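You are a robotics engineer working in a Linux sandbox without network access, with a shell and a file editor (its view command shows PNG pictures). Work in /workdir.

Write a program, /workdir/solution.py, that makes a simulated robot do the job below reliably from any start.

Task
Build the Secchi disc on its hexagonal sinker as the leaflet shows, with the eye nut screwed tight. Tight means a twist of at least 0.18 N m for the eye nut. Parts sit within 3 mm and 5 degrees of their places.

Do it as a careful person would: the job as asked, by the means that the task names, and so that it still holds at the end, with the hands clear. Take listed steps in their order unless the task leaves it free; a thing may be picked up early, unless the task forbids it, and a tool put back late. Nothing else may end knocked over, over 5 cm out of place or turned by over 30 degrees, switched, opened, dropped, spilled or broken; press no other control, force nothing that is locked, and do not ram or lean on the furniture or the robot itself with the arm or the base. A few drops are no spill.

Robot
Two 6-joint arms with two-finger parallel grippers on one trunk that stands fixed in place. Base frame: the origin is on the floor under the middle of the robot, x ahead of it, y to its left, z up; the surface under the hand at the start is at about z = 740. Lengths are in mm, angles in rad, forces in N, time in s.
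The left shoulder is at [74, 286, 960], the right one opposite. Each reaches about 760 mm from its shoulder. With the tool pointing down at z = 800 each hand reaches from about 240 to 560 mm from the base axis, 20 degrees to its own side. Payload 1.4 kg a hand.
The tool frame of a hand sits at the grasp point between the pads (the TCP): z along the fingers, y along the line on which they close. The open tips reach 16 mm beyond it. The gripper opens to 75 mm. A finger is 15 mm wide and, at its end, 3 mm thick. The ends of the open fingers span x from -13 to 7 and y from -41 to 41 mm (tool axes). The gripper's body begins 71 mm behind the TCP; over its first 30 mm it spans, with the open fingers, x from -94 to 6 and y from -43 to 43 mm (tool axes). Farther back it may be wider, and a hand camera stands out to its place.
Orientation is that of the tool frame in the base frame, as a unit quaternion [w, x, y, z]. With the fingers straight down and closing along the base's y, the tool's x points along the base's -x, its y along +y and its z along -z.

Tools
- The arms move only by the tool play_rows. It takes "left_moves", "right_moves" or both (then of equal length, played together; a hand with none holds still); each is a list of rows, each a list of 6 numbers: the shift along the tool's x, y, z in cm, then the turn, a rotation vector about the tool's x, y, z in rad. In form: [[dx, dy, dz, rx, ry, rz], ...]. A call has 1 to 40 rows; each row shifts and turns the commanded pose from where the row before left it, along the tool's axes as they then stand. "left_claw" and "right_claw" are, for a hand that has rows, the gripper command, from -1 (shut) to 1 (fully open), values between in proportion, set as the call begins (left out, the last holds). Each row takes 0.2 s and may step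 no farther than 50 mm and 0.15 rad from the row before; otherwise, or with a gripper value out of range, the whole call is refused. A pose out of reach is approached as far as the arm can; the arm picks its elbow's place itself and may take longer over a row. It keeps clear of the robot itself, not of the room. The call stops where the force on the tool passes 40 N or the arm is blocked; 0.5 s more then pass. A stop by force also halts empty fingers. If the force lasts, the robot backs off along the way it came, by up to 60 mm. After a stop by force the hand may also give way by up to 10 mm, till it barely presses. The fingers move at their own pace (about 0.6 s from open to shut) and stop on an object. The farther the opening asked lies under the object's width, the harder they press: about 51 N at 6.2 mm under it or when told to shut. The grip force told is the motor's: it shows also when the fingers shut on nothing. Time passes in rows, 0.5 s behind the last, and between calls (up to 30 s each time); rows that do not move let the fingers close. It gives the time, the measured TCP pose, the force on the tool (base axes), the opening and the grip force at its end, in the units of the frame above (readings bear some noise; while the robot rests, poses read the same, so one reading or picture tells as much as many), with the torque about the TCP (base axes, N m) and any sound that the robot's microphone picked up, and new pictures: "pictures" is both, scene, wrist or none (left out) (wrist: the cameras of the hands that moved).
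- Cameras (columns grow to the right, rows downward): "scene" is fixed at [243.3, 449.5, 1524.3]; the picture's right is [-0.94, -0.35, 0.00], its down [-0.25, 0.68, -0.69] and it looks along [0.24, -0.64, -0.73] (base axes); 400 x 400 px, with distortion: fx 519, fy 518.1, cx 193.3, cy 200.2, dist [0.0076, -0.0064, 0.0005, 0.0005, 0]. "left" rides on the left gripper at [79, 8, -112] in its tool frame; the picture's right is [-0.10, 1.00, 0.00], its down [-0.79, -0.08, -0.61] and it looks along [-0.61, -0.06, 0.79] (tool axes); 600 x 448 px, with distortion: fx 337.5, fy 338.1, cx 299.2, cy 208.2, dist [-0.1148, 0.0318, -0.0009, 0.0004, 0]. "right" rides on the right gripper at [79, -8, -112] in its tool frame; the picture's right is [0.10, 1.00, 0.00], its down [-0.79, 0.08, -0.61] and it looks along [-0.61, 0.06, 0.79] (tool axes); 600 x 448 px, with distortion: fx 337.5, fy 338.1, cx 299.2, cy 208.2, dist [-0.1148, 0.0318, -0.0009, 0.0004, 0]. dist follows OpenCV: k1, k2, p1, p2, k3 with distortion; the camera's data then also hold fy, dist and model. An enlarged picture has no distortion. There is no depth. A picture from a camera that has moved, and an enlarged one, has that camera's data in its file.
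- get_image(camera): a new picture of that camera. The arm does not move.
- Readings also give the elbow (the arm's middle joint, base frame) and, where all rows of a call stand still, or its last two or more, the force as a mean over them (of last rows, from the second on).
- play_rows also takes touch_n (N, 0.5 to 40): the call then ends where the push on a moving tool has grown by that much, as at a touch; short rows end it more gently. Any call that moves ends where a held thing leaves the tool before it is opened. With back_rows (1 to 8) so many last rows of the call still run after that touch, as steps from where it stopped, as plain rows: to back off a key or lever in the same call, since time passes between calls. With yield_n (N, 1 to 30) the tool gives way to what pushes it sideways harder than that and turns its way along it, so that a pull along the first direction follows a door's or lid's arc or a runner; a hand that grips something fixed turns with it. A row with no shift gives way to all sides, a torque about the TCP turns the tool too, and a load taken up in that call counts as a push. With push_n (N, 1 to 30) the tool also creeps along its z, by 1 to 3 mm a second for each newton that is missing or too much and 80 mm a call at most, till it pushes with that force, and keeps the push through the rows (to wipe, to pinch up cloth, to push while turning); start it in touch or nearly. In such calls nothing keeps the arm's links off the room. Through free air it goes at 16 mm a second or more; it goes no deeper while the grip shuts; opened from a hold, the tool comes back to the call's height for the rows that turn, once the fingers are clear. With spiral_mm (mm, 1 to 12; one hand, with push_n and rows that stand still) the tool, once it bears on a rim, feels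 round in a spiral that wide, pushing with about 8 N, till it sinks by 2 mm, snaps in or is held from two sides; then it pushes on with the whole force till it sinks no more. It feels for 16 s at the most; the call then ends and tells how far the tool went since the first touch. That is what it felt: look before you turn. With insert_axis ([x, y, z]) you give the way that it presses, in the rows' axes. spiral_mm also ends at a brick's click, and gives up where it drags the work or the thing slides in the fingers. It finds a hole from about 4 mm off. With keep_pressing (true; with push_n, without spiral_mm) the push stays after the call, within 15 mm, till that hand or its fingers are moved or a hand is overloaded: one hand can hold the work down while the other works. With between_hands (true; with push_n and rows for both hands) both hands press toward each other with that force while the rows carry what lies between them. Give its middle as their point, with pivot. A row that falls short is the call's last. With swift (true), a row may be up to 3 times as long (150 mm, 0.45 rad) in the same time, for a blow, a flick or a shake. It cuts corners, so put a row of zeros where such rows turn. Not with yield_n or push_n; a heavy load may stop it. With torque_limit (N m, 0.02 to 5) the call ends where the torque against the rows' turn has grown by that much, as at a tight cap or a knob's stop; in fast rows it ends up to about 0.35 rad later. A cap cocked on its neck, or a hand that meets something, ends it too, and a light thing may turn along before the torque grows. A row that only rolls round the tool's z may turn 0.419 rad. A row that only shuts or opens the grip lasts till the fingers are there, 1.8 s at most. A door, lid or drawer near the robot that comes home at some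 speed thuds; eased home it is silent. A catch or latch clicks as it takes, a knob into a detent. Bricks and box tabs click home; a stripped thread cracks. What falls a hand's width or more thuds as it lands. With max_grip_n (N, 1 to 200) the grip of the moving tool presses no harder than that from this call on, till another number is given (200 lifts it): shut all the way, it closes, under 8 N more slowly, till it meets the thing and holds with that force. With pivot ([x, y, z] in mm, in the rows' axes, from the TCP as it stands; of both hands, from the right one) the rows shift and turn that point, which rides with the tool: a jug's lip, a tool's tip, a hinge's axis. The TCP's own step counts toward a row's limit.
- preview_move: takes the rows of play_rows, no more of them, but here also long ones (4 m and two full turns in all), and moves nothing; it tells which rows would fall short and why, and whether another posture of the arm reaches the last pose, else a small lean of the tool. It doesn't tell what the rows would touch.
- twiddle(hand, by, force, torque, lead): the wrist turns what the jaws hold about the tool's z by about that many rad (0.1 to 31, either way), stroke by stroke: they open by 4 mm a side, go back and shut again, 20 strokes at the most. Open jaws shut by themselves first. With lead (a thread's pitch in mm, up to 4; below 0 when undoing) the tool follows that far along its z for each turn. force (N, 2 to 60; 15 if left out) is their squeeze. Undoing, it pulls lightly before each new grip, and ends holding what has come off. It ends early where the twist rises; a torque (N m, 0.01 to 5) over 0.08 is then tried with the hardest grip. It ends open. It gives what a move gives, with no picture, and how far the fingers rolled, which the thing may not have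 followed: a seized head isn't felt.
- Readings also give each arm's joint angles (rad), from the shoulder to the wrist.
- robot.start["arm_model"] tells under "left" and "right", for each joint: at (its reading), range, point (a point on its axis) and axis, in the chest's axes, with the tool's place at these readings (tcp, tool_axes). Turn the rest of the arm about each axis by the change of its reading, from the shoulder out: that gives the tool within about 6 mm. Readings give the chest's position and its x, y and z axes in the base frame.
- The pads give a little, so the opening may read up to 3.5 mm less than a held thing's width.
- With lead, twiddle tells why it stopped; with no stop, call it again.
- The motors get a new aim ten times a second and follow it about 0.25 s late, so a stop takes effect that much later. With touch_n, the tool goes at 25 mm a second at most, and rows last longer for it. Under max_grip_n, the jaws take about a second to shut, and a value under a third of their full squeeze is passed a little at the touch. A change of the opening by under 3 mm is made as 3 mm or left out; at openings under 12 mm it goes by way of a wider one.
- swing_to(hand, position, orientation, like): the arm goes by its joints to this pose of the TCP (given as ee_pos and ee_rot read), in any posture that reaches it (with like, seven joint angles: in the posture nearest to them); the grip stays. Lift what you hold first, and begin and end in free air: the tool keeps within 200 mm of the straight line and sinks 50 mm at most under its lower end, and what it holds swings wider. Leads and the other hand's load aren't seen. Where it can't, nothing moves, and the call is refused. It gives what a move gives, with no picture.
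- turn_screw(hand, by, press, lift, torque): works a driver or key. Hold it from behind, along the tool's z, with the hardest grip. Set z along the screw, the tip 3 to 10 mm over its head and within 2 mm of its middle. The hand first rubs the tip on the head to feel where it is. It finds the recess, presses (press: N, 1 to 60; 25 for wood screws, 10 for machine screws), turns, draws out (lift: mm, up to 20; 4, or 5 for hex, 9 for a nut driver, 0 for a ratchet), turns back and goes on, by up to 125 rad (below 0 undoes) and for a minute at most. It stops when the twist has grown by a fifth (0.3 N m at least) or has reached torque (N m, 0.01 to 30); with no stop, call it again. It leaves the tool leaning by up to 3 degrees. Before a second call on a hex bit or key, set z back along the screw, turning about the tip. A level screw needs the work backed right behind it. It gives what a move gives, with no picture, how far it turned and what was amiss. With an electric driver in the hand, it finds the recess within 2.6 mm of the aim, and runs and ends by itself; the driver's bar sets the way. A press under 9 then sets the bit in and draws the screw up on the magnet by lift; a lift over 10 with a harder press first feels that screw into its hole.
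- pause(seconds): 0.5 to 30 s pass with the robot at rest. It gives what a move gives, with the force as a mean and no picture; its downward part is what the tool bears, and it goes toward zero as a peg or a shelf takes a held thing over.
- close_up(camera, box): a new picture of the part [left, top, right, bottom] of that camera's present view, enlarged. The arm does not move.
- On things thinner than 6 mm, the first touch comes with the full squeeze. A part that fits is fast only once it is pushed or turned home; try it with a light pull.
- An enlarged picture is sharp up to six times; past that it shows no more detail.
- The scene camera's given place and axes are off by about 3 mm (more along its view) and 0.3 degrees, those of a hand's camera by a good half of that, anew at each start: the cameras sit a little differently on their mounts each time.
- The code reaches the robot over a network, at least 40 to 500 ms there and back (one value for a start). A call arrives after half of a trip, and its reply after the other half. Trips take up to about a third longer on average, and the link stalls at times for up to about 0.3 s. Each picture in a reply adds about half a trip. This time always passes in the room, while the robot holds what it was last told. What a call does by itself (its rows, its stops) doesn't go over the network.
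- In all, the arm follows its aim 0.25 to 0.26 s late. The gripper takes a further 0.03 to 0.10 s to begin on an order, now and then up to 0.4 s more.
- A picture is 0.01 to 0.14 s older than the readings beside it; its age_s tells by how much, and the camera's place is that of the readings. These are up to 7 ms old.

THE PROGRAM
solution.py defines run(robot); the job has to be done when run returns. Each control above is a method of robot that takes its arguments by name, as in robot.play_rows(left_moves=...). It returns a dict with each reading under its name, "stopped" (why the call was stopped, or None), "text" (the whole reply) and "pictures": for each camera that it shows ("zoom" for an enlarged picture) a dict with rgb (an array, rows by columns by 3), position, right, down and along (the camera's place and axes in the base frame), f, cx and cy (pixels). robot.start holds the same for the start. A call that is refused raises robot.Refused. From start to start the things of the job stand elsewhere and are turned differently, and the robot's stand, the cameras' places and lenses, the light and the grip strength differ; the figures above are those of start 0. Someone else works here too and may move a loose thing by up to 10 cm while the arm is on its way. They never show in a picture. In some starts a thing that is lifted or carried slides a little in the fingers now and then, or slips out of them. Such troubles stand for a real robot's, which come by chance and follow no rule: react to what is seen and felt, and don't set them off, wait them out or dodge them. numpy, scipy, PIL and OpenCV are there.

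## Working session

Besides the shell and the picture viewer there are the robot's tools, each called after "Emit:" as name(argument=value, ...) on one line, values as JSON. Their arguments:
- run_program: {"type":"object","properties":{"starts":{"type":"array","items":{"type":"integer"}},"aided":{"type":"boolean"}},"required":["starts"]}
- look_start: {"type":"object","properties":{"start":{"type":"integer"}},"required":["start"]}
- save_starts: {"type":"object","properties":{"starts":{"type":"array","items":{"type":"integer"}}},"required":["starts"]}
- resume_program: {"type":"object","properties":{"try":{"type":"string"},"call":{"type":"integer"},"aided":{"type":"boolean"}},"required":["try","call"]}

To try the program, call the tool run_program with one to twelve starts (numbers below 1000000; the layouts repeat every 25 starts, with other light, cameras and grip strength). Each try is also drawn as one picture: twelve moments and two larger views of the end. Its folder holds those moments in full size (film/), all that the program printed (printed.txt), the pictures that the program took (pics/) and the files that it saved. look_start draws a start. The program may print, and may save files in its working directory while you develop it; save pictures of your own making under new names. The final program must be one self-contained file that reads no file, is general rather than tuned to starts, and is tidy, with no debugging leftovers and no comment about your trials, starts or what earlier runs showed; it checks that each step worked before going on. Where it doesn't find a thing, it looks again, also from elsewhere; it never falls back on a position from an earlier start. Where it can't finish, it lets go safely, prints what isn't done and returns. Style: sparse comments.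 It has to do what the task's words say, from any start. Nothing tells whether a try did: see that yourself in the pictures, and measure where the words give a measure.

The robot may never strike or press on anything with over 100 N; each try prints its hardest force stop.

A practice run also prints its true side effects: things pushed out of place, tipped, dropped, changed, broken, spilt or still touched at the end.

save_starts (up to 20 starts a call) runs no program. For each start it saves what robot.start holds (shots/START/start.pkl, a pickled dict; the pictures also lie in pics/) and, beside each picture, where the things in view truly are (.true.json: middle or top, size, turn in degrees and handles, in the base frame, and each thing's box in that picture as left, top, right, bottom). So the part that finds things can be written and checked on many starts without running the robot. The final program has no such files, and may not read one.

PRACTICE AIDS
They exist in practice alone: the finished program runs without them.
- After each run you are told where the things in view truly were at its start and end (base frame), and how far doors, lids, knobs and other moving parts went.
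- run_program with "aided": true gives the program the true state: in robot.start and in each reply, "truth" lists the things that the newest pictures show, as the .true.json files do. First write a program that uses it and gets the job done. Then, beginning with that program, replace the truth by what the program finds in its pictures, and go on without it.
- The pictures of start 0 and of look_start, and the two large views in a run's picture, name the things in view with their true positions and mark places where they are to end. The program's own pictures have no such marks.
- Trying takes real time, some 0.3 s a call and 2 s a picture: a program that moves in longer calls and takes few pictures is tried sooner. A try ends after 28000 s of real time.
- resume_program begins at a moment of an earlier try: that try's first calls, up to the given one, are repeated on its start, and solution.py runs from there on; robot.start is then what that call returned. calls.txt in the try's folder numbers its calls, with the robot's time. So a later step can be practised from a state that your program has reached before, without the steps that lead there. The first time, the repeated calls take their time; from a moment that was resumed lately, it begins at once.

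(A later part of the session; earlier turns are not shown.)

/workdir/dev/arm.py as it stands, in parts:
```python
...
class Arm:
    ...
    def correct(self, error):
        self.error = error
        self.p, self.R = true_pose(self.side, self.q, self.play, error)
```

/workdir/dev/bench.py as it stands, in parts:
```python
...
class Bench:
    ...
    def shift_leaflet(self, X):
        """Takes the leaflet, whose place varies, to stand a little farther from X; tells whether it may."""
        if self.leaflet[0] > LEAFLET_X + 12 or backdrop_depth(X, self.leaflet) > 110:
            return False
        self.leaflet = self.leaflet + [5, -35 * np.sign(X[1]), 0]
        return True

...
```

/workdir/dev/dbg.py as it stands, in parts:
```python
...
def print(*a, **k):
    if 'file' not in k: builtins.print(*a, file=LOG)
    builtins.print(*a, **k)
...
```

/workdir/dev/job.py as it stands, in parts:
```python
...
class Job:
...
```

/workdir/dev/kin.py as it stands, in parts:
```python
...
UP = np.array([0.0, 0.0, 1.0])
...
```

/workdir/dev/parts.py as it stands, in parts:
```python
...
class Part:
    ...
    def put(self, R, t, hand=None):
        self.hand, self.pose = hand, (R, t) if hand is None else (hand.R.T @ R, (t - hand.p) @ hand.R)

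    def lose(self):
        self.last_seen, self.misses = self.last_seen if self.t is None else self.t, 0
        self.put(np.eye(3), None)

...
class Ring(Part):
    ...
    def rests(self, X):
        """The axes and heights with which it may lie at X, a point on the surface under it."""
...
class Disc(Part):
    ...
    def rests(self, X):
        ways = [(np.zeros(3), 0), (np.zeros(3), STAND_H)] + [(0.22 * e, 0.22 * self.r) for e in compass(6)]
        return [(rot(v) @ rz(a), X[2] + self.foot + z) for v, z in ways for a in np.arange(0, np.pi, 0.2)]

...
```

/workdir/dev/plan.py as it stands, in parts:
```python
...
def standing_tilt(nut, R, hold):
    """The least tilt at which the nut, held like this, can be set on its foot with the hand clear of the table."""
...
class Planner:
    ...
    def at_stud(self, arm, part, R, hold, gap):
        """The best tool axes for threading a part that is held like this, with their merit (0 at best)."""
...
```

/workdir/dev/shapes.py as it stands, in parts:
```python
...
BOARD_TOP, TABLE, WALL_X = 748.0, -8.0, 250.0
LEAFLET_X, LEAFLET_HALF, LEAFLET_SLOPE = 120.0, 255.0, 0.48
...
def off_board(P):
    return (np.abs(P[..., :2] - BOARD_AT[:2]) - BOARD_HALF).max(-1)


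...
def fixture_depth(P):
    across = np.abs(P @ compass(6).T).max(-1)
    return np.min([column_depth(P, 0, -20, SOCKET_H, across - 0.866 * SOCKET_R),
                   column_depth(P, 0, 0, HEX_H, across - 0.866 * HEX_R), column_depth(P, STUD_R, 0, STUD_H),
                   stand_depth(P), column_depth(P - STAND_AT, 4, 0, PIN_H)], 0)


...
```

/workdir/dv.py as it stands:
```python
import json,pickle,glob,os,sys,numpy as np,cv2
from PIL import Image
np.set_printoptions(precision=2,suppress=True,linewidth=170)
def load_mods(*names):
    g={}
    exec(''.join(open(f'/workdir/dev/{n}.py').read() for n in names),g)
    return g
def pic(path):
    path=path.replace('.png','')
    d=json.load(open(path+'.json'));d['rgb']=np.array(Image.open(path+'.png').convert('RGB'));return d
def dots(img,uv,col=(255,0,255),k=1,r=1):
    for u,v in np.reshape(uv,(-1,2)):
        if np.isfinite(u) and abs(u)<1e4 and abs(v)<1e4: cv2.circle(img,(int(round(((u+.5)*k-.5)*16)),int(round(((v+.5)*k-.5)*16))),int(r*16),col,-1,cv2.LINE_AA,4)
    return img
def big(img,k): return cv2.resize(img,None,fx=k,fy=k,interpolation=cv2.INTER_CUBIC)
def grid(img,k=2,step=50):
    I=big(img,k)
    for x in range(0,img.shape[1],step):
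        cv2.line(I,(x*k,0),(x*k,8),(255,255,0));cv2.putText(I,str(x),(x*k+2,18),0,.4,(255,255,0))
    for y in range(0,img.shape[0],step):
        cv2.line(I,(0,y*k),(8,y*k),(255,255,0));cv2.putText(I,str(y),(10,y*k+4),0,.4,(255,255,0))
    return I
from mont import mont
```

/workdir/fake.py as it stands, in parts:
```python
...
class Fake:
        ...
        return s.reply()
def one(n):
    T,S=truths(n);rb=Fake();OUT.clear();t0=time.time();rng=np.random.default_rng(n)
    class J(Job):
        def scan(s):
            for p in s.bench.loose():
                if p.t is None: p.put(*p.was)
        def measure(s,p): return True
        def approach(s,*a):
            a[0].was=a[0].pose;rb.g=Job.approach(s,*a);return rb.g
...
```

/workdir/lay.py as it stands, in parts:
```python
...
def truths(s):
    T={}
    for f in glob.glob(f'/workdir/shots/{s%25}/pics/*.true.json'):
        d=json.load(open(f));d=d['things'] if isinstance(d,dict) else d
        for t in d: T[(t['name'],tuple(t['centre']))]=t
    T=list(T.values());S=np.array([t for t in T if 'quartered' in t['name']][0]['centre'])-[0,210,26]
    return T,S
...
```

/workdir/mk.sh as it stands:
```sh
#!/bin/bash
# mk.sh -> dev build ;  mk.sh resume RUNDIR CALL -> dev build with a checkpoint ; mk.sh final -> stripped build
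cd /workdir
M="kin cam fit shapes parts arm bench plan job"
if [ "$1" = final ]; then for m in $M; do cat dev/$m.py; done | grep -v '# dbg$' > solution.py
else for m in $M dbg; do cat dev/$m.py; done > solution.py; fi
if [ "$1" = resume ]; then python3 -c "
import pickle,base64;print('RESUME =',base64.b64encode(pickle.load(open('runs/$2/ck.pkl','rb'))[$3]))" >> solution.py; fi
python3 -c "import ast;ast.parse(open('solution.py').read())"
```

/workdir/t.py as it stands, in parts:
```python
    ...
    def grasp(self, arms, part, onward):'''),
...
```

```bash
cd /workdir && sed -i '/^from itertools import product/d' dev/kin.py && cat > mc.py <<'E'
# share of moved parts that cannot be grasped
import sys,time
exec(open('fake.py').read().split('def one(n)')[0])
bad=0;tot=0
for n in [int(a) for a in sys.argv[1:]]:
    T,S=truths(n);rng=np.random.default_rng(n);rb=Fake();job=Job(rb);B=job.bench
    for a in job.arms: a.correct(np.r_[a.error[:26],S[0],S[1],0])
    L=[t for t in T if 'leaflet' in t['name']];Lc=(L[0]['centre']-S) if L else np.array([205,0,0])
    for t in T:
        k=t['name'].split()[-1]
        if k not in('cushion','collar','nut'): continue
        part={'cushion':B.cushions[1],'collar':B.collar,'nut':B.nut}[k];c=t['centre']-S
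        for it in range(4):
            for p in B.parts: p.lose()
            B.leaflet=np.array([LEAFLET_X,0,TABLE]);B.cushions[0].put(np.eye(3),34*UP);B.disc.put(np.eye(3),51*UP);B.stack=[B.cushions[0],B.disc]
            if np.linalg.norm(c[:2])<135: c=np.array([-165,rng.uniform(-100,100),0])
            a=rng.uniform(0,7);X=c+rng.uniform(50,100)*np.array([np.cos(a),np.sin(a),0]);X[2]=TABLE if off_board(X)>0 else 0
            if fixture_depth(X+10*UP)<part.size or np.linalg.norm(X[:2])<100+part.size or (X[0]+part.size>Lc[0]-72 and abs(X[1]-Lc[1])<210+part.size): continue
            R,z=part.rests(np.r_[-50,0,X[2]])[rng.integers(36) if part is B.nut else 0]
            if -3<off_board(X)<part.size*.8: continue
            part.put(R,np.r_[X[:2],z])
            def onward(arm,R,hold,gap):
                if part is B.nut:
                    tilt=standing_tilt(part,R,hold);return -30. if tilt is None else -30*tilt
                return max(-60,job.plan.at_stud(arm,part,R,hold,gap)[0])
            g=job.plan.grasp(job.arms,part,onward);s=0
            while g is None and B.shift_leaflet(part.t): g=job.plan.grasp(job.arms,part,onward);s+=1
            tot+=1
            if g is None or s or g.merit<-5: print(n,k,X[:2].round(),'base',(X+S)[:2].round(),'shifts',s,g and round(g.merit),flush=True)
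print('total',tot)
E
export OMP_NUM_THREADS=1; (timeout 560 python3 mc.py 0 1 2 3 4 5 6 7 8 9 10 11 12 > f1.txt 2>&1 &) ; timeout 560 python3 mc.py 13 14 15 16 17 18 19 20 21 22 23 24 > f2.txt 2>&1; sleep 15; cat f1.txt f2.txt
```

```text
5 nut [ 161. -252.] base [ 703. -222.] shifts 1 -1
8 cushion [ 154. -249.] base [ 646. -369.] shifts 1 24
9 cushion [ 122. -235.] base [ 664. -205.] shifts 1 30
9 cushion [ 152. -248.] base [ 694. -218.] shifts 1 14
total 158
total 143
```

```bash
cd /workdir && sed -i '/spy(self/d' dev/job.py && ./mk.sh && OMP_NUM_THREADS=1 python3 fake.py 17 23 | cut -c1-120 && cp -r dev old/dev7
```

```text
17 [492. -70.] True 10s cus:l m38 h-0.3 l0.63 g48 | dis:l m40 h0.0 l0.75 g42 | cus:r m38 h-0.8 l0.80 g48 | col:r m38 h-0
23 [592. -20.] True 8s cus:r m39 h-0.0 l0.75 g48 | eye:r m12 h-0.1 l0.50 g22 | >-190,-55 t104 | dis:l m32 h-0.3 l0.75 g4
```

Emit:
run_program(starts=[217,212,213,214,215,216,218,219,220,221,223,224], aided=true)

```text
start 217: the program ran to its end; ended at 674 s after 499 calls; force stops 0; side effects: none; picture: runs/034_start217/film.png
truly, at the start (base frame, mm): rubber cushion middle [482.0, -1.0, 752.0], turned 74.0 degrees; rubber cushion middle [384.0, 56.0, 751.0], turned 55.0 degrees; quartered disc middle [492.0, 140.0, 774.0], turned -90.0 degrees; brass collar middle [544.0, -310.0, 744.0], turned 96.0 degrees; eye nut middle [388.0, -290.0, 752.0], turned 124.0 degrees; hexagonal sinker middle [492.0, -70.0, 791.0], turned -90.0 degrees; green work board middle [492.0, -20.0, 757.0], turned -90.0 degrees; secchi disc leaflet middle [704.0, -5.0, 883.0], turned -90.0 degrees
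truly, at the end (base frame, mm): rubber cushion middle [492.0, -70.0, 810.0], turned 77.0 degrees; quartered disc middle [491.0, -70.0, 796.0], turned -90.0 degrees; brass collar middle [491.0, -70.0, 818.0], turned 123.0 degrees; eye nut middle [492.0, -70.0, 848.0], turned -102.0 degrees
The Secchi disc is built and its eye nut is tight.

start 212: the program ran to its end; ended at 936 s after 586 calls; force stops 0; side effects: none; picture: runs/034_start212/film.png
truly, at the start (base frame, mm): rubber cushion middle [563.0, -143.0, 749.0], turned -68.0 degrees; rubber cushion middle [445.0, -169.0, 744.0], turned -43.0 degrees; quartered disc middle [492.0, 290.0, 774.0], turned -90.0 degrees; brass collar middle [397.0, -77.0, 752.0], turned 81.0 degrees; eye nut middle [437.0, 16.0, 757.0], turned 78.0 degrees; hexagonal sinker middle [492.0, 80.0, 791.0], turned -90.0 degrees; green work board middle [492.0, 130.0, 757.0], turned -90.0 degrees; secchi disc leaflet middle [695.0, 104.0, 883.0], turned -88.0 degrees
truly, at the end (base frame, mm): rubber cushion middle [491.0, 81.0, 810.0], turned -27.0 degrees; quartered disc middle [491.0, 81.0, 796.0], turned -89.0 degrees; brass collar middle [491.0, 80.0, 818.0], turned 102.0 degrees; eye nut middle [492.0, 80.0, 848.0], turned 99.0 degrees; green work board middle [492.0, 130.0, 757.0], turned -90.0 degrees
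The Secchi disc is built and its eye nut is tight.

start 213: the program ran to its end; ended at 731 s after 493 calls; force stops 0; side effects: none; picture: runs/034_start213/film.png
truly, at the start (base frame, mm): rubber cushion middle [530.0, -370.0, 744.0], turned -18.0 degrees; rubber cushion middle [396.0, -316.0, 752.0], turned -164.0 degrees; quartered disc middle [492.0, 90.0, 774.0], turned -90.0 degrees; brass collar middle [483.0, -48.0, 752.0], turned -71.0 degrees; eye nut middle [489.0, -310.0, 757.0], turned -121.0 degrees; green work board middle [492.0, -70.0, 757.0], turned -90.0 degrees; hexagonal sinker middle [492.0, -120.0, 791.0], turned -90.0 degrees
truly, at the end (base frame, mm): rubber cushion middle [492.0, -121.0, 810.0], turned 15.0 degrees; rubber cushion middle [492.0, -120.0, 782.0], turned -162.0 degrees; quartered disc middle [492.0, -120.0, 796.0], turned -89.0 degrees; brass collar middle [492.0, -120.0, 818.0], turned -100.0 degrees; eye nut middle [492.0, -120.0, 848.0], turned 73.0 degrees; clipboard middle [550.0, 700.0, 859.0], turned -90.0 degrees; hexagonal sinker middle [492.0, -120.0, 791.0], turned -92.0 degrees
The Secchi disc is built and its eye nut is tight.

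start 214: the program ran to its end; ended at 652 s after 503 calls; force stops 0; side effects: none; picture: runs/034_start214/film.png
truly, at the start (base frame, mm): rubber cushion middle [480.0, -96.0, 752.0], turned -133.0 degrees; rubber cushion middle [411.0, -189.0, 752.0], turned -151.0 degrees; quartered disc middle [492.0, 190.0, 774.0], turned -90.0 degrees; brass collar middle [450.0, -270.0, 744.0], turned -115.0 degrees; eye nut middle [520.0, -273.0, 749.0], turned -85.0 degrees; hexagonal sinker middle [492.0, -20.0, 791.0], turned -90.0 degrees; green work board middle [492.0, 30.0, 757.0], turned -90.0 degrees; secchi disc leaflet middle [701.0, 12.0, 883.0], turned -91.0 degrees
truly, at the end (base frame, mm): rubber cushion middle [492.0, -20.0, 810.0], turned -141.0 degrees; quartered disc middle [492.0, -21.0, 796.0], turned -90.0 degrees; brass collar middle [492.0, -20.0, 818.0], turned -83.0 degrees; eye nut middle [492.0, -20.0, 848.0], turned -97.0 degrees
Trying again: the eye nut slipped out
The Secchi disc is built and its eye nut is tight.

start 215: the program ran to its end; ended at 766 s after 585 calls; force stops 0; side effects: none; picture: runs/034_start215/film.png
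truly, at the start (base frame, mm): rubber cushion middle [464.0, -161.0, 752.0], turned 64.0 degrees; rubber cushion middle [407.0, -124.0, 752.0], turned 111.0 degrees; quartered disc middle [492.0, 140.0, 774.0], turned -90.0 degrees; brass collar middle [487.0, -258.0, 752.0], turned -90.0 degrees; eye nut middle [414.0, -306.0, 749.0], turned 73.0 degrees; hexagonal sinker middle [492.0, -70.0, 791.0], turned -90.0 degrees; green work board middle [492.0, -20.0, 757.0], turned -90.0 degrees; secchi disc leaflet middle [700.0, -80.0, 883.0], turned -89.0 degrees
truly, at the end (base frame, mm): rubber cushion middle [492.0, -69.0, 810.0], turned 69.0 degrees; quartered disc middle [492.0, -70.0, 796.0], turned -90.0 degrees; brass collar middle [492.0, -70.0, 818.0], turned -65.0 degrees; eye nut middle [492.0, -70.0, 848.0], turned -151.0 degrees
The Secchi disc is built and its eye nut is tight.

start 216: the program ran to its end; ended at 687 s after 538 calls; force stops 0; side effects: none; picture: runs/034_start216/film.png
truly, at the start (base frame, mm): rubber cushion middle [440.0, 72.0, 752.0], turned 43.0 degrees; rubber cushion middle [427.0, -80.0, 752.0], turned -84.0 degrees; quartered disc middle [492.0, 190.0, 774.0], turned -90.0 degrees; brass collar middle [390.0, -219.0, 752.0], turned 63.0 degrees; eye nut middle [489.0, -147.0, 757.0], turned 17.0 degrees; hexagonal sinker middle [492.0, -20.0, 791.0], turned -90.0 degrees; green work board middle [492.0, 30.0, 757.0], turned -90.0 degrees; secchi disc leaflet middle [701.0, -44.0, 883.0], turned -90.0 degrees
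truly, at the end (base frame, mm): rubber cushion middle [492.0, -20.0, 810.0], turned 31.0 degrees; quartered disc middle [491.0, -20.0, 796.0], turned -89.0 degrees; brass collar middle [492.0, -20.0, 818.0], turned 84.0 degrees; eye nut middle [492.0, -20.0, 848.0], turned 16.0 degrees
The Secchi disc is built and its eye nut is tight.

start 218: the program ran to its end; ended at 975 s after 580 calls; force stops 0; side effects: none; picture: runs/034_start218/film.png
truly, at the start (base frame, mm): rubber cushion middle [433.0, -129.0, 750.0], turned 112.0 degrees; rubber cushion middle [484.0, -7.0, 752.0], turned -173.0 degrees; quartered disc middle [542.0, 140.0, 774.0], turned -90.0 degrees; brass collar middle [495.0, -133.0, 752.0], turned -174.0 degrees; eye nut middle [421.0, -270.0, 749.0], turned -6.0 degrees; hexagonal sinker middle [542.0, -70.0, 791.0], turned -90.0 degrees; green work board middle [542.0, -20.0, 757.0], turned -90.0 degrees; secchi disc leaflet middle [745.0, -96.0, 883.0], turned -93.0 degrees
truly, at the end (base frame, mm): rubber cushion middle [542.0, -71.0, 810.0], turned 135.0 degrees; quartered disc middle [541.0, -71.0, 796.0], turned -89.0 degrees; brass collar middle [542.0, -70.0, 818.0], turned -180.0 degrees; eye nut middle [541.0, -70.0, 848.0], turned -105.0 degrees
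The Secchi disc is built and its eye nut is tight.

start 219: the program ran to its end; ended at 1003 s after 744 calls; force stops 0; side effects: none; picture: runs/034_start219/film.png
truly, at the start (base frame, mm): rubber cushion middle [568.0, -216.0, 744.0], turned -77.0 degrees; rubber cushion middle [481.0, -61.0, 752.0], turned 31.0 degrees; quartered disc middle [492.0, 240.0, 774.0], turned -90.0 degrees; brass collar middle [487.0, -194.0, 749.0], turned 117.0 degrees; eye nut middle [396.0, -198.0, 750.0], turned 91.0 degrees; hexagonal sinker middle [492.0, 30.0, 791.0], turned -90.0 degrees; green work board middle [492.0, 80.0, 757.0], turned -90.0 degrees; secchi disc leaflet middle [695.0, 42.0, 883.0], turned -89.0 degrees
truly, at the end (base frame, mm): rubber cushion middle [491.0, 30.0, 810.0], turned -54.0 degrees; quartered disc middle [491.0, 30.0, 796.0], turned -90.0 degrees; brass collar middle [492.0, 30.0, 818.0], turned -122.0 degrees; eye nut middle [492.0, 30.0, 848.0], turned -90.0 degrees
The Secchi disc is built and its eye nut is tight.

start 220: the program ran to its end; ended at 1372 s after 731 calls; force stops 0; side effects: none; picture: runs/034_start220/film.png
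truly, at the start (base frame, mm): rubber cushion middle [521.0, -212.0, 744.0], turned 89.0 degrees; rubber cushion middle [499.0, 118.0, 752.0], turned -40.0 degrees; quartered disc middle [542.0, 240.0, 774.0], turned -90.0 degrees; brass collar middle [429.0, -165.0, 750.0], turned -92.0 degrees; eye nut middle [519.0, -132.0, 757.0], turned 93.0 degrees
truly, at the end (base frame, mm): rubber cushion middle [542.0, 30.0, 810.0], turned 72.0 degrees; quartered disc middle [542.0, 30.0, 796.0], turned -87.0 degrees; brass collar middle [542.0, 30.0, 818.0], turned -92.0 degrees; eye nut middle [542.0, -263.0, 749.0], turned -3.0 degrees
Trying again: the cushion is not where it was
Trying again: the cushion keeps moving
Trying again: the cushion keeps moving
Trying again: the cushion keeps moving
Trying again: the cushion keeps moving
Trying again: the cushion keeps moving
Trying again: the cushion keeps moving
Trying again: the cushion keeps moving
Trying again: the cushion keeps moving
Trying again: the cushion keeps moving
Trying again: the cushion keeps moving
Trying again: the fingers missed the eye nut
Trying again: there is no way to take the eye nut
Trying again: there is no way to take the eye nut
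Trying again: there is no way to take the eye nut
Trying again: there is no way to take the eye nut
Not done: not on the sinker: eye nut
Not done: the eye nut is not tight.

start 221: the program ran to its end; ended at 799 s after 572 calls; force stops 0; side effects: none; picture: runs/034_start221/film.png
truly, at the start (base frame, mm): rubber cushion middle [516.0, -188.0, 752.0], turned -141.0 degrees; rubber cushion middle [384.0, 47.0, 751.0], turned -108.0 degrees; quartered disc middle [492.0, 140.0, 774.0], turned -90.0 degrees; brass collar middle [449.0, -14.0, 752.0], turned 18.0 degrees; eye nut middle [417.0, -127.0, 757.0], turned -153.0 degrees; green work board middle [492.0, -20.0, 757.0], turned -90.0 degrees; hexagonal sinker middle [492.0, -70.0, 791.0], turned -90.0 degrees
truly, at the end (base frame, mm): rubber cushion middle [492.0, -70.0, 810.0], turned -84.0 degrees; quartered disc middle [492.0, -70.0, 796.0], turned -89.0 degrees; brass collar middle [492.0, -70.0, 818.0], turned -16.0 degrees; eye nut middle [492.0, -70.0, 848.0], turned 81.0 degrees
The Secchi disc is built and its eye nut is tight.

start 223: the program ran to its end; ended at 899 s after 593 calls; force stops 0; side effects: none; picture: runs/034_start223/film.png
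truly, at the start (base frame, mm): rubber cushion middle [535.0, -207.0, 752.0], turned 120.0 degrees; rubber cushion middle [509.0, -265.0, 744.0], turned 175.0 degrees; quartered disc middle [592.0, 190.0, 774.0], turned -90.0 degrees; brass collar middle [490.0, -144.0, 752.0], turned 135.0 degrees; eye nut middle [514.0, -74.0, 757.0], turned 145.0 degrees; hexagonal sinker middle [592.0, -20.0, 791.0], turned -90.0 degrees; green work board middle [592.0, 30.0, 757.0], turned -90.0 degrees
truly, at the end (base frame, mm): rubber cushion middle [591.0, -20.0, 810.0], turned -156.0 degrees; quartered disc middle [591.0, -20.0, 796.0], turned -89.0 degrees; brass collar middle [591.0, -20.0, 818.0], turned 139.0 degrees; eye nut middle [591.0, -20.0, 848.0], turned -107.0 degrees
The Secchi disc is built and its eye nut is tight.

start 224: the program ran to its end; ended at 718 s after 538 calls; force stops 0; side effects: none; picture: runs/034_start224/film.png
truly, at the start (base frame, mm): rubber cushion middle [430.0, -91.0, 752.0], turned -152.0 degrees; rubber cushion middle [481.0, -258.0, 744.0], turned 60.0 degrees; quartered disc middle [492.0, 190.0, 774.0], turned -90.0 degrees; brass collar middle [436.0, -149.0, 752.0], turned -121.0 degrees; eye nut middle [502.0, -149.0, 757.0], turned 135.0 degrees; hexagonal sinker middle [492.0, -20.0, 791.0], turned -90.0 degrees; green work board middle [492.0, 30.0, 757.0], turned -90.0 degrees; secchi disc leaflet middle [692.0, -25.0, 883.0], turned -90.0 degrees
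truly, at the end (base frame, mm): rubber cushion middle [492.0, -20.0, 810.0], turned 30.0 degrees; quartered disc middle [492.0, -20.0, 796.0], turned -89.0 degrees; brass collar middle [492.0, -20.0, 818.0], turned -110.0 degrees; eye nut middle [492.0, -20.0, 848.0], turned 86.0 degrees
Trying again: the eye nut slipped out
The Secchi disc is built and its eye nut is tight.
```

```bash
cd /workdir; L=runs/034_start220/log.txt; grep -n 'Trying\|STEP' $L | cut -c1-90 | head -50; 
```

```text
29:[24] STEP [] board [542.0, 80.0, 757.0] -90.0 cpu 10
50:Trying again: the cushion is not where it was
51:[42] STEP [] board [542.0, 80.0, 757.0] -90.0 cpu 13
88:Trying again: the cushion keeps moving
89:[75] STEP [] board [542.0, 80.0, 757.0] -90.0 cpu 19
126:Trying again: the cushion keeps moving
127:[107] STEP [] board [542.0, 80.0, 757.0] -90.0 cpu 25
164:Trying again: the cushion keeps moving
165:[139] STEP [] board [542.0, 80.0, 757.0] -90.0 cpu 32
202:Trying again: the cushion keeps moving
203:[171] STEP [] board [542.0, 80.0, 757.0] -90.0 cpu 38
240:Trying again: the cushion keeps moving
241:[203] STEP [] board [542.0, 80.0, 757.0] -90.0 cpu 43
278:Trying again: the cushion keeps moving
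279:[235] STEP [] board [542.0, 80.0, 757.0] -90.0 cpu 49
316:Trying again: the cushion keeps moving
317:[267] STEP [] board [542.0, 80.0, 757.0] -90.0 cpu 54
354:Trying again: the cushion keeps moving
355:[299] STEP [] board [542.0, 80.0, 757.0] -90.0 cpu 60
392:Trying again: the cushion keeps moving
393:[331] STEP [] board [542.0, 80.0, 757.0] -90.0 cpu 65
430:Trying again: the cushion keeps moving
431:[363] STEP [] board [542.0, 80.0, 757.0] -90.0 cpu 71
496:[453] STEP ['cushion'] board [542.0, 80.0, 757.0] -90.0 cpu 76
540:[516] STEP ['cushion', 'disc'] board [542.0, 80.0, 757.0] -90.0 cpu 78
611:[601] STEP ['cushion', 'disc', 'cushion'] board [542.0, 80.0, 757.0] -90.0 cpu 83
650:[661] STEP ['cushion', 'disc', 'cushion', 'collar'] board [542.0, 80.0, 757.0] -90.0 c
679:[691] STEP ['cushion', 'disc', 'cushion', 'collar'] board [542.0, 80.0, 757.0] -90.0 c
694:Trying again: the fingers missed the eye nut
695:[709] STEP ['cushion', 'disc', 'cushion', 'collar'] board [542.0, 80.0, 757.0] -90.0 c
696:Trying again: there is no way to take the eye nut
697:[710] STEP ['cushion', 'disc', 'cushion', 'collar'] board [542.0, 80.0, 757.0] -90.0 c
708:Trying again: there is no way to take the eye nut
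709:[718] STEP ['cushion', 'disc', 'cushion', 'collar'] board [542.0, 80.0, 757.0] -90.0 c
713:Trying again: there is no way to take the eye nut
714:[721] STEP ['cushion', 'disc', 'cushion', 'collar'] board [542.0, 80.0, 757.0] -90.0 c
722:Trying again: there is no way to take the eye nut
```

```bash
cd /workdir && L=runs/034_start220/log.txt; n=$(grep -n 'not where it was' $L | head -1 | cut -d: -f1); sed -n "$((n-10)),$((n+24))p" $L | sed -E 's/ +/ /g' | cut -c1-170
```

```text
[30] cal right 1 1.0 [-0.06 -0.65 -0.02] [ 18.32 -28.16 3.39] [30.21 30.17 1.82] 0.24 172.65034337940398
[31] measure cushion 1.0 76 [-24.44 75.2 7.15] [-0.05 0.04 1. ] -0.0 ERR [ 18.6 -12.8 3.1] yaw -40.0 tilt 0
[31] grasp cushion right 37.8 [-30.35 71.38 20.01] 0.09 0.77 48.0
[34] cal right 0 0.0 [ 0.05 -0.28 -0.18] [ 1.21 1.04 -0.84] [3.31 2.87 1.84] 0.15 242.97612436666896
[34] cal right 1 0.0 [-0.91 -1.34 -0.09] [17.3 -2.38 1.35] [3.31 2.87 1.84] 0.22 240.43197290180044
[34] cal right 1 1.0 [-0.51 -0.82 0.17] [ 15.83 -10.83 3.31] [30.21 30.17 1.84] 0.24 224.7497817312264
[35] measure cushion 0.99 71 [-27.03 76.71 6.66] [-0.06 0.04 1. ] 0.0 ERR [ 16. -11.3 2.7] yaw -40.0 tilt 0
[35] miss [ -2.26 2.21 -14.68] [0.4 0.3 0.2] 0
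[39] down [-28.23 75.75 4.1 ] [-0.3 0.61 -2.08] [-6.5 -7.9 2.1] 0.0 48.0
[40] measure cushion 0.99 68 [-29.07 80. 7.03] [-0.05 0.04 1. ] 0.0 ERR [13.9 -8. 3. ] yaw -40.0 tilt 0
Trying again: the cushion is not where it was
[42] STEP [] board [542.0, 80.0, 757.0] -90.0 cpu 13
[42] grasp cushion left 34.6 [-34.8 77.64 20.5 ] 0.93 0.66 48.0
[42] travel right [-354.68 -418.91 225.21] 30.6 2
[45] travel left [-34.8 77.64 65.5 ] 30.4 1
[47] cal left 0 0.0 [-0.33 -0.27 0.09] [ 0.13 -0.24 1.49] [1.99 1.94 1.71] 0.85 291.4821855970972
[48] measure cushion 1.0 78 [-43.23 87.95 4.08] [-0. -0. 1.] -0.0 ERR [-0.2 -0. 0.1] yaw -40.0 tilt 0
[48] grasp cushion right 37.6 [-48.49 83.56 17.13] 0.06 0.76 48.0
[48] travel left [-291.25 401.83 231.06] 30.8 1
[49] travel right [-48.49 83.56 62.13] 22.4 2
[52] cal right 0 0.0 [ 0.17 -0.03 -0.15] [-0.71 0.18 -0.18] [3.33 2.85 1.92] 0.14 231.74218211715777
[52] cal right 1 0.0 [-0.21 -0.18 0.04] [ 1.96 -3.85 1.27] [3.33 2.85 1.92] 0.13 220.3274593753529
[52] cal right 1 1.0 [ 0.25 -0.67 0.44] [ 19.56 -19.87 3.04] [30.21 30.17 1.92] 0.26 189.12698282385878
[53] measure cushion 0.99 75 [-23.93 78.81 8.18] [-0.06 0.03 1. ] 0.1 ERR [19.1 -9.2 4.2] yaw -40.0 tilt 0
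[53] grasp cushion left 34.3 [-29.7 76.37 21.62] 0.93 0.66 48.0
[53] travel right [-354.68 -418.91 225.2 ] 25.4 2
[55] travel left [-29.7 76.37 66.62] 31.1 1
[57] cal left 0 0.0 [-0.05 -0.03 0.04] [0.02 0.19 0.33] [1.02 1.23 0.74] 0.84 278.26352988903375
[58] measure cushion 1.0 78 [-42.9 88.12 3.87] [-0.01 -0.01 1. ] -0.0 ERR [ 0.1 0.1 -0.1] yaw -40.0 tilt 0
[58] grasp cushion right 37.1 [-48.18 83.69 17.04] 0.06 0.76 48.0
[58] travel left [-291.18 401.71 230.96] 32.9 1
[59] travel right [-48.18 83.69 62.04] 22.2 2
[62] cal right 0 0.0 [ 0.09 -0.14 -0.1 ] [-0.21 0.47 -0.33] [3.34 2.86 1.93] 0.14 234.38838063953222
[62] cal right 1 0.0 [ 0.02 -0.32 -0.02] [ 1.01 -4.2 2.91] [3.34 2.86 1.93] 0.11 218.40799427012377
[62] cal right 1 1.0 [ 0.04 -0.82 0.35] [ 19.11 -18.45 3.84] [30.22 30.17 1.93] 0.27 191.41309955826074
```

```bash
cd /workdir && L=runs/034_start220/log.txt; sed -n '1,42p' $L | sed -E 's/ +/ /g' | cut -c1-170; echo ...; sed -n '650,722p' $L | sed -E 's/ +/ /g' | grep -v '\] down' | cut -c1-170; sed -n '20,60p' kp.py
```

```text
[0] mount right [-1.93 0.83 1.23] 0.86
[0] mount left [-0.18 -1.77 -0.21] 0.91
[4] mount left [-0.18 -1.77 -0.21] 0.91
[4] cal left 1 0.0 [2.02 0.9 2.36] [13.48 -2.18 -8.07] [38.96 36.83 23.73] 0.9 366.55782087579075
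[5] cal left 0 0.0 [ 0.01 0.03 -0.01] [ 0.06 -0.31 0.58] [1.78 1.71 1.14] 0.89 366.5641884941818
[6] spot cushion (0.99, 84, array([-42.75, 88.6 , 4.04]), array([-0.02, 0. , 1. ]), 'ERR [0.2 0.6 0. ] yaw -40.0 tilt 0')
[7] spot cushion (0.99, 78, array([ -20.61, -243.04, -4.31]), array([-0.01, -0. , 1. ]), 'ERR [ 0.4 -1. -0.3] yaw 89.0 tilt 0')
[8] spot collar (0.91, 84, array([-113.47, -193.95, 2.04]), array([-0.4 , 0.02, 0.92]), 'ERR [-0.5 1. 0. ] yaw -92.0 tilt 22')
[9] spot eye nut (0.82, 44, array([ -16.53, -162.92, 6.67]), array([ 0.97, 0.05, -0.24]), 'ERR [ 0.2 -1.2 -0.7] yaw 93.0 tilt 104')
[10] spot eye nut (0.17, 52, array([-77.48, 251.9 , 11.33]), array([ 0.99, 0.01, -0.1 ]), 'ERR [-60.9 413.8 3. ] yaw 93.0 tilt 104')
[10] travel left [-60.7 104.03 123.04] 82.0 1
[12] cal left 1 0.0 [-0.68 -0.56 -0.01] [-0.7 -7.86 3.32] [3.01 4.6 5.2 ] 0.9 339.86702214857746
[13] spot eye nut (0.84, 34, array([ -17.37, -161.9 , 7.47]), array([ 0.97, -0.03, -0.23]), 'ERR [-0.7 0.3 -0. ] yaw 93.0 tilt 104')
[14] spot eye nut (0.54, 67, array([ 261.27, -302.37, 1.06]), array([ 0.58, 0.76, -0.28]), 'ERR [ 280.5 -145.3 -6.1] yaw 93.0 tilt 104')
[15] spot eye nut (0.3, 102, array([ 129.53, -187.19, 1.52]), array([ 0.8 , 0.42, -0.43]), 'ERR [147.3 -27.9 -4.7] yaw 93.0 tilt 104')
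[15] travel left [-291.35 402.79 231.09] 80.3 1
[18] mount right [-1.91 0.85 1.12] 0.91
[18] cal right 1 0.0 [-0.68 -1.71 -3.95] [-12.06 -10.56 10.92] [39.41 37.03 28.65] 0.55 168.4479585263735
[18] cal right 1 1.0 [-0.7 -1.65 -3.97] [-12.25 -10.65 11.19] [49.55 47.68 28.65] 0.56 168.5942489835674
[19] cal right 0 0.0 [-0.03 -0.01 -0.01] [0.48 0.05 0.39] [1.97 1.81 1.83] 0.56 168.53823959271165
[19] cal right 1 0.0 [-0.03 0.01 -0.01] [0.43 0.03 0.46] [1.97 1.81 1.83] 0.57 168.51114316326198
[19] cal right 1 1.0 [-0.03 -0.01 -0.02] [0.51 0.13 0.33] [30.09 30.08 1.83] 0.56 168.61850191999852
[20] spot eye nut (0.14, 106, array([-89.9 , 143.46, 28.87]), array([ 0.93, 0.3 , -0.22]), 'ERR [-72.9 303.5 21.3] yaw 93.0 tilt 104')
[21] spot eye nut (0.22, 75, array([ 51.64, 423.73, -1.08]), array([ 0.21, 0.95, -0.24]), 'ERR [ 73.3 579.6 -8.5] yaw 93.0 tilt 104')
[22] spot eye nut (0.85, 112, array([ -17.95, -163.22, 7.55]), array([ 0.96, 0.12, -0.24]), 'ERR [-1.2 -2. 0.1] yaw 93.0 tilt 104')
[22] travel right [-72.79 -29.49 112.56] 74.2 1
[24] cal right 1 0.0 [0.41 1.2 0.48] [-19.59 -2.72 -1.79] [7.33 5.26 7.91] 0.24 337.283271325935
[24] cal right 1 1.0 [5.25 0.95 3.41] [-17.29 -2.06 -4.11] [30.91 30.49 7.91] 0.85 334.6986090618485
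[24] STEP [] board [542.0, 80.0, 757.0] -90.0 cpu 10
[24] grasp cushion right 36.4 [-48.15 84.25 17.28] 0.06 0.76 48.0
[25] travel right [-48.15 84.25 62.28] 19.9 1
[27] cal right 0 0.0 [-0. 0.19 0.14] [-1.3 1.65 -0.74] [3.27 2.82 1.88] 0.13 236.87521736283838
[27] cal right 1 0.0 [ 0.14 -0.71 -0.47] [8.61 1.18 1.49] [3.27 2.82 1.88] 0.17 237.73248898500475
[27] cal right 1 1.0 [-0.36 -0.47 0.41] [19.89 -6.97 1.41] [30.21 30.16 1.88] 0.24 229.8228588881023
[28] measure cushion 1.0 74 [-25.33 80.45 8.94] [-0.06 0.03 1. ] 0.1 ERR [17.7 -7.5 4.9] yaw -40.0 tilt 0
[28] grasp cushion right 37.7 [-31.27 76.51 21.75] 0.08 0.77 48.0
[28] travel right [-31.27 76.51 66.75] 28.7 1
[30] cal right 0 0.0 [-0.07 -0.07 -0.01] [ 0.92 -0.69 0.28] [3.33 2.85 1.82] 0.1 237.18477735421686
[30] cal right 1 0.0 [-0.72 -0.32 -0.09] [ 6.14 -4.71 1.87] [3.33 2.85 1.82] 0.13 233.32707840370117
[30] cal right 1 1.0 [-0.06 -0.65 -0.02] [ 18.32 -28.16 3.39] [30.21 30.17 1.82] 0.24 172.65034337940398
[31] measure cushion 1.0 76 [-24.44 75.2 7.15] [-0.05 0.04 1. ] -0.0 ERR [ 18.6 -12.8 3.1] yaw -40.0 tilt 0
[31] grasp cushion right 37.8 [-30.35 71.38 20.01] 0.09 0.77 48.0
...
[661] STEP ['cushion', 'disc', 'cushion', 'collar'] board [542.0, 80.0, 757.0] -90.0 cpu 85
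[661] grasp eye nut right 9.9 [ -27.47 -152.42 20.58] 0.05 0.5 22.9
[661] travel left [-291.85 398.84 232.15] 80.3 1
[663] travel right [ -27.47 -152.42 65.58] 27.7 1
[665] cal right 0 0.0 [ 0.03 -0.01 0.22] [-0.3 2.18 -0.17] [1. 1.09 0.68] 0.28 226.42272705253225
[665] cal right 1 0.0 [-0.01 -0.06 0.24] [-2.69 2.21 0.39] [1. 1.09 0.68] 0.35 224.19447349747512
[665] cal right 1 1.0 [-0.02 -0.03 0.3 ] [-27.86 2.07 1.21] [30.05 30.05 0.68] 0.18 206.47319848662244
[666] measure eye nut 0.77 108 [ -23.84 -160.32 5.51] [ 0.96 0.09 -0.25] 93.8 ERR [-7.1 2.1 -1.9] yaw 93.0 tilt 104
[666] grasp eye nut right 11.0 [ -32.92 -149.27 19.25] 0.01 0.5 22.9
[669] cal right 0 0.0 [ 0.05 -0.01 0.16] [-0.87 1.69 -0.46] [1.07 1.13 0.69] 0.26 157.2509516636976
[669] cal right 1 0.0 [ 0.05 -0.01 0.16] [-1.18 1.7 -0.4 ] [1.07 1.13 0.69] 0.27 157.2530098287109
[669] cal right 1 1.0 [0.1 0.02 0.07] [-6.63 1.91 1.29] [30.05 30.05 0.69] 0.35 150.00996038170777
[670] measure eye nut 0.92 83 [ -22.86 -160.85 6.21] [ 0.97 0.09 -0.24] 93.7 ERR [-6.1 1.6 -1.2] yaw 93.0 tilt 104
[670] miss [ 1.28 -0.19 -11.72] [-3.1 -0.6 0.2] 0
[674] measure eye nut 0.92 70 [ -22.8 -160.81 5.64] [ 0.97 0.09 -0.24] 93.9 ERR [-6.1 1.6 -1.8] yaw 93.0 tilt 104
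[674] miss [ 0.97 -0.46 -0.17] [-4.5 -0.8 1.9] 0
[675] gap 7.0 27.6 [ 1.07 -0.32 1.27] [0.1 0.2 1.7]
[678] held eye nut 0.88 65 [ 3.16 -12.87 13.68] [-0.7 -0.36 0.61] 7.0 [ -23.35 -160.44 52.75] ERR [-4.7 0.7 -0.9] yaw 93.0 tilt 100
[678] travel right [ -3.28 -299.31 45.69] 28.1 1
[680] cal right 0 0.0 [0. 0. 0.] [0. 0. 0.] [2.71 2.21 1.59] 0.0 0
[687] aside eye nut [ -16.5 -304. -0.82] [-0.18 -0.95 -0.24] [-1.43 0.96 -2.65] ERR [-14.4 -0.8 -9.2] yaw -6.0 tilt 102
[690] cal right 0 0.0 [0. 0. 0.] [0. 0. 0.] [2.72 2.23 1.57] 0.0 0
[691] measure eye nut 0.87 105 [ -18.05 -301.47 -8.1 ] [ 0.08 -0.96 -0.27] 6.7 ERR [-13.6 0.8 -7.3] yaw 6.0 tilt 104
[691] STEP ['cushion', 'disc', 'cushion', 'collar'] board [542.0, 80.0, 757.0] -90.0 cpu 89
[691] grasp eye nut right -4.5 [ -32.02 -299.39 9.19] 1.05 0.5 22.9
[691] travel right [ -32.02 -299.39 54.19] 20.8 1
[694] cal right 0 0.0 [0.01 0.12 0.13] [-1.84 2.24 0.42] [1.8 1.72 1.83] 0.35 79.35739249309444
[694] cal right 1 0.0 [0.01 0.12 0.13] [-1.83 2.23 0.43] [1.8 1.72 1.83] 0.36 79.15700987224349
[694] cal right 1 1.0 [0.89 0.01 0.69] [-12.27 -1.59 6.39] [30.08 30.08 1.83] 0.71 78.33135667804734
[695] measure eye nut 0.83 119 [ -6.86 -295.96 -7.37] [ 0.06 -0.97 -0.23] 4.9 ERR [-2.3 6.3 -6.8] yaw 6.0 tilt 104
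[695] grasp eye nut right -2.3 [ -20.87 -293.37 9.23] 1.03 0.5 22.9
[699] cal right 0 0.0 [ 0.1 -0.01 0.2 ] [-1.33 0.52 0.22] [1.55 2. 0.55] 0.87 49.01161684471583
[700] measure eye nut 0.85 107 [ -6.22 -293.47 -7.42] [ 0.07 -0.96 -0.26] 5.4 ERR [-1.6 8.8 -6.8] yaw 6.0 tilt 104
[700] miss [ 3.48 1.25 -12.34] [-4. 0.7 -1.2] 0
[705] measure eye nut 0.84 102 [ -6.31 -294.96 -7.92] [ 0.06 -0.97 -0.25] 5.0 ERR [-1.7 7.3 -7.3] yaw 6.0 tilt 104
[705] miss [-1.72 -1.19 -0.92] [-2.3 -0.3 0.7] 0
[706] gap 0.0 33.3 [2.23 2.82 1.54] [ 0.7 -0.2 1. ]
Trying again: the fingers missed the eye nut
[709] STEP ['cushion', 'disc', 'cushion', 'collar'] board [542.0, 80.0, 757.0] -90.0 cpu 91
Trying again: there is no way to take the eye nut
[710] STEP ['cushion', 'disc', 'cushion', 'collar'] board [542.0, 80.0, 757.0] -90.0 cpu 91
[711] travel right [ -76.12 -296.42 183.78] 66.7 1
[713] cal right 0 0.0 [ 0.08 -0.02 -0.22] [-0.24 1.63 1.67] [1.96 1.99 0.97] 0.27 156.6873909335236
[713] cal right 1 0.0 [ 0.2 0.17 -0.43] [-0.03 7.61 3.45] [1.96 1.99 0.97] 0.64 140.23512743051512
[714] spot eye nut (0.6, 125, array([ -3.48, -298.08, -5.12]), array([-0.07, -0.97, -0.21]), 'ERR [-3. 1.2 -4.7] yaw -3.0 tilt 104')
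[715] spot eye nut (0.0, 0, array([ 16.61, -54.76, 7.7 ]), array([-0.97, 0. , -0.23]), 'ERR [ 22.9 238.2 8.2] yaw -3.0 tilt 104')
[715] travel right [ -68. -215.87 183.78] 152.1 1
[717] cal right 0 0.0 [ 0.06 -0.04 -0.31] [3.7 1.56 1.4 ] [0.87 1.14 0.58] 0.55 297.70959706021796
[717] cal right 1 0.0 [ 0.1 -0.08 -0.34] [3.79 1.56 1.45] [0.87 1.14 0.58] 0.56 297.8002969892071
[717] cal right 1 1.0 [ 0.06 -0.15 -0.5 ] [4.08 1.83 1.24] [30.04 30.05 0.58] 0.55 297.7307393888991
[718] spot eye nut (0.82, 123, array([ 0.44, -297.01, -9.54]), array([-0.02, -0.96, -0.28]), 'ERR [ 0.6 2.2 -8.7] yaw -3.0 tilt 104')
Trying again: there is no way to take the eye nut
[718] STEP ['cushion', 'disc', 'cushion', 'collar'] board [542.0, 80.0, 757.0] -90.0 cpu 94
[718] travel right [ -69.34 -299.53 183.78] 164.8 1
[720] cal right 0 0.0 [ 0.12 0.11 -0.24] [-1.85 -0.78 -0.09] [0.8 1.05 0.54] 0.65 148.16411936913352
[721] spot eye nut (0.78, 124, array([ -1.18, -297.31, -7.49]), array([-0.03, -0.96, -0.26]), 'ERR [-1. 2. -6.8] yaw -3.0 tilt 104')
Trying again: there is no way to take the eye nut
[721] STEP ['cushion', 'disc', 'cushion', 'collar'] board [542.0, 80.0, 757.0] -90.0 cpu 94
[721] travel right [ -70.95 -300.07 183.78] 173.2 1
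[723] cal right 0 0.0 [ 0.04 0.06 -0.16] [-0.26 -0.09 0.21] [0.54 0.68 0.45] 0.67 151.360830940347
[724] spot eye nut (0.81, 124, array([ -0.7 , -297.3 , -6.98]), array([-0.01, -0.96, -0.29]), 'ERR [-0.6 1.9 -6.1] yaw -3.0 tilt 104')
[724] grasp eye nut right -2.8 [ 8.37 -286.33 9.36] -1.08 0.5 22.9
[725] travel right [ 8.37 -286.33 54.36] 29.5 1
[727] cal right 0 0.0 [-0.08 -0.01 -0.09] [ 0.74 -2.73 -0.16] [1.49 1.55 0.95] 1.0 7.209626880787928
[728] measure eye nut 0.86 109 [ -2.7 -302.55 -8.79] [-0.02 -0.96 -0.26] -2.7 ERR [-2.5 -3.3 -8.1] yaw -3.0 tilt 104
Trying again: there is no way to take the eye nut
    E=g['moved'](sh((v.t-k['ft'])@k['fR']),k['fR'],k['ft']);E=E[v.sees(E[:,:3])]
    if model: dots(I,v.project(E[:,:3]),(0,255,255),r=1)
    cv2.putText(I,'%d %s %.2f'%(k['n'],k['tag'],k['support']),(5,20),0,.6,(255,0,255),2);return I
if __name__=='__main__':
    g=load_mods('kin','cam','fit','shapes','parts','arm','bench');K=load_run(sys.argv[1],g)
    ns=[int(a) for a in sys.argv[2:]]
    mont([draw(k,g) for k in K if k['n'] in ns],'m.png',3)
```

```bash
cd /workdir && OMP_NUM_THREADS=1 python3 kp.py 034_start220 4 18 24 27 665 713 && grep -h "cal .* \[3[0-9.]* *3[0-9.]* *2[0-9.]*\]" runs/0{24,31,34}_*/{log,printed}.txt 2>/dev/null | awk '{printf "%s/%d ", $(NF-1), $NF}'
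```

```text
0.88/313 0.88/247 0.91/123 0.92/354 0.91/294 0.85/332 0.9/319 0.87/302 0.87/446 0.91/245 0.91/342 0.93/317 0.92/124 0.89/328 0.93/284 0.91/338 0.88/307 0.95/103 0.92/423 0.91/284 0.84/24 0.87/32 0.88/247 0.89/263 0.84/337 0.93/399 0.85/317 0.94/296 0.9/325 0.92/248 0.92/132 0.88/346 0.96/213 0.43/33 0.91/351 0.8/391 0.9/264 0.91/434 0.87/280 0.83/24 0.85/32 0.83/347 0.83/389 0.94/298 0.93/335 0.84/349 0.86/398 0.89/329 0.94/291 0.95/106 0.91/354 0.82/392 0.9/293 0.85/332 0.89/315 0.87/291 0.9/366 0.55/168 0.86/364 0.86/393 0.89/189 0.84/260 0.96/301 0.94/107 
```

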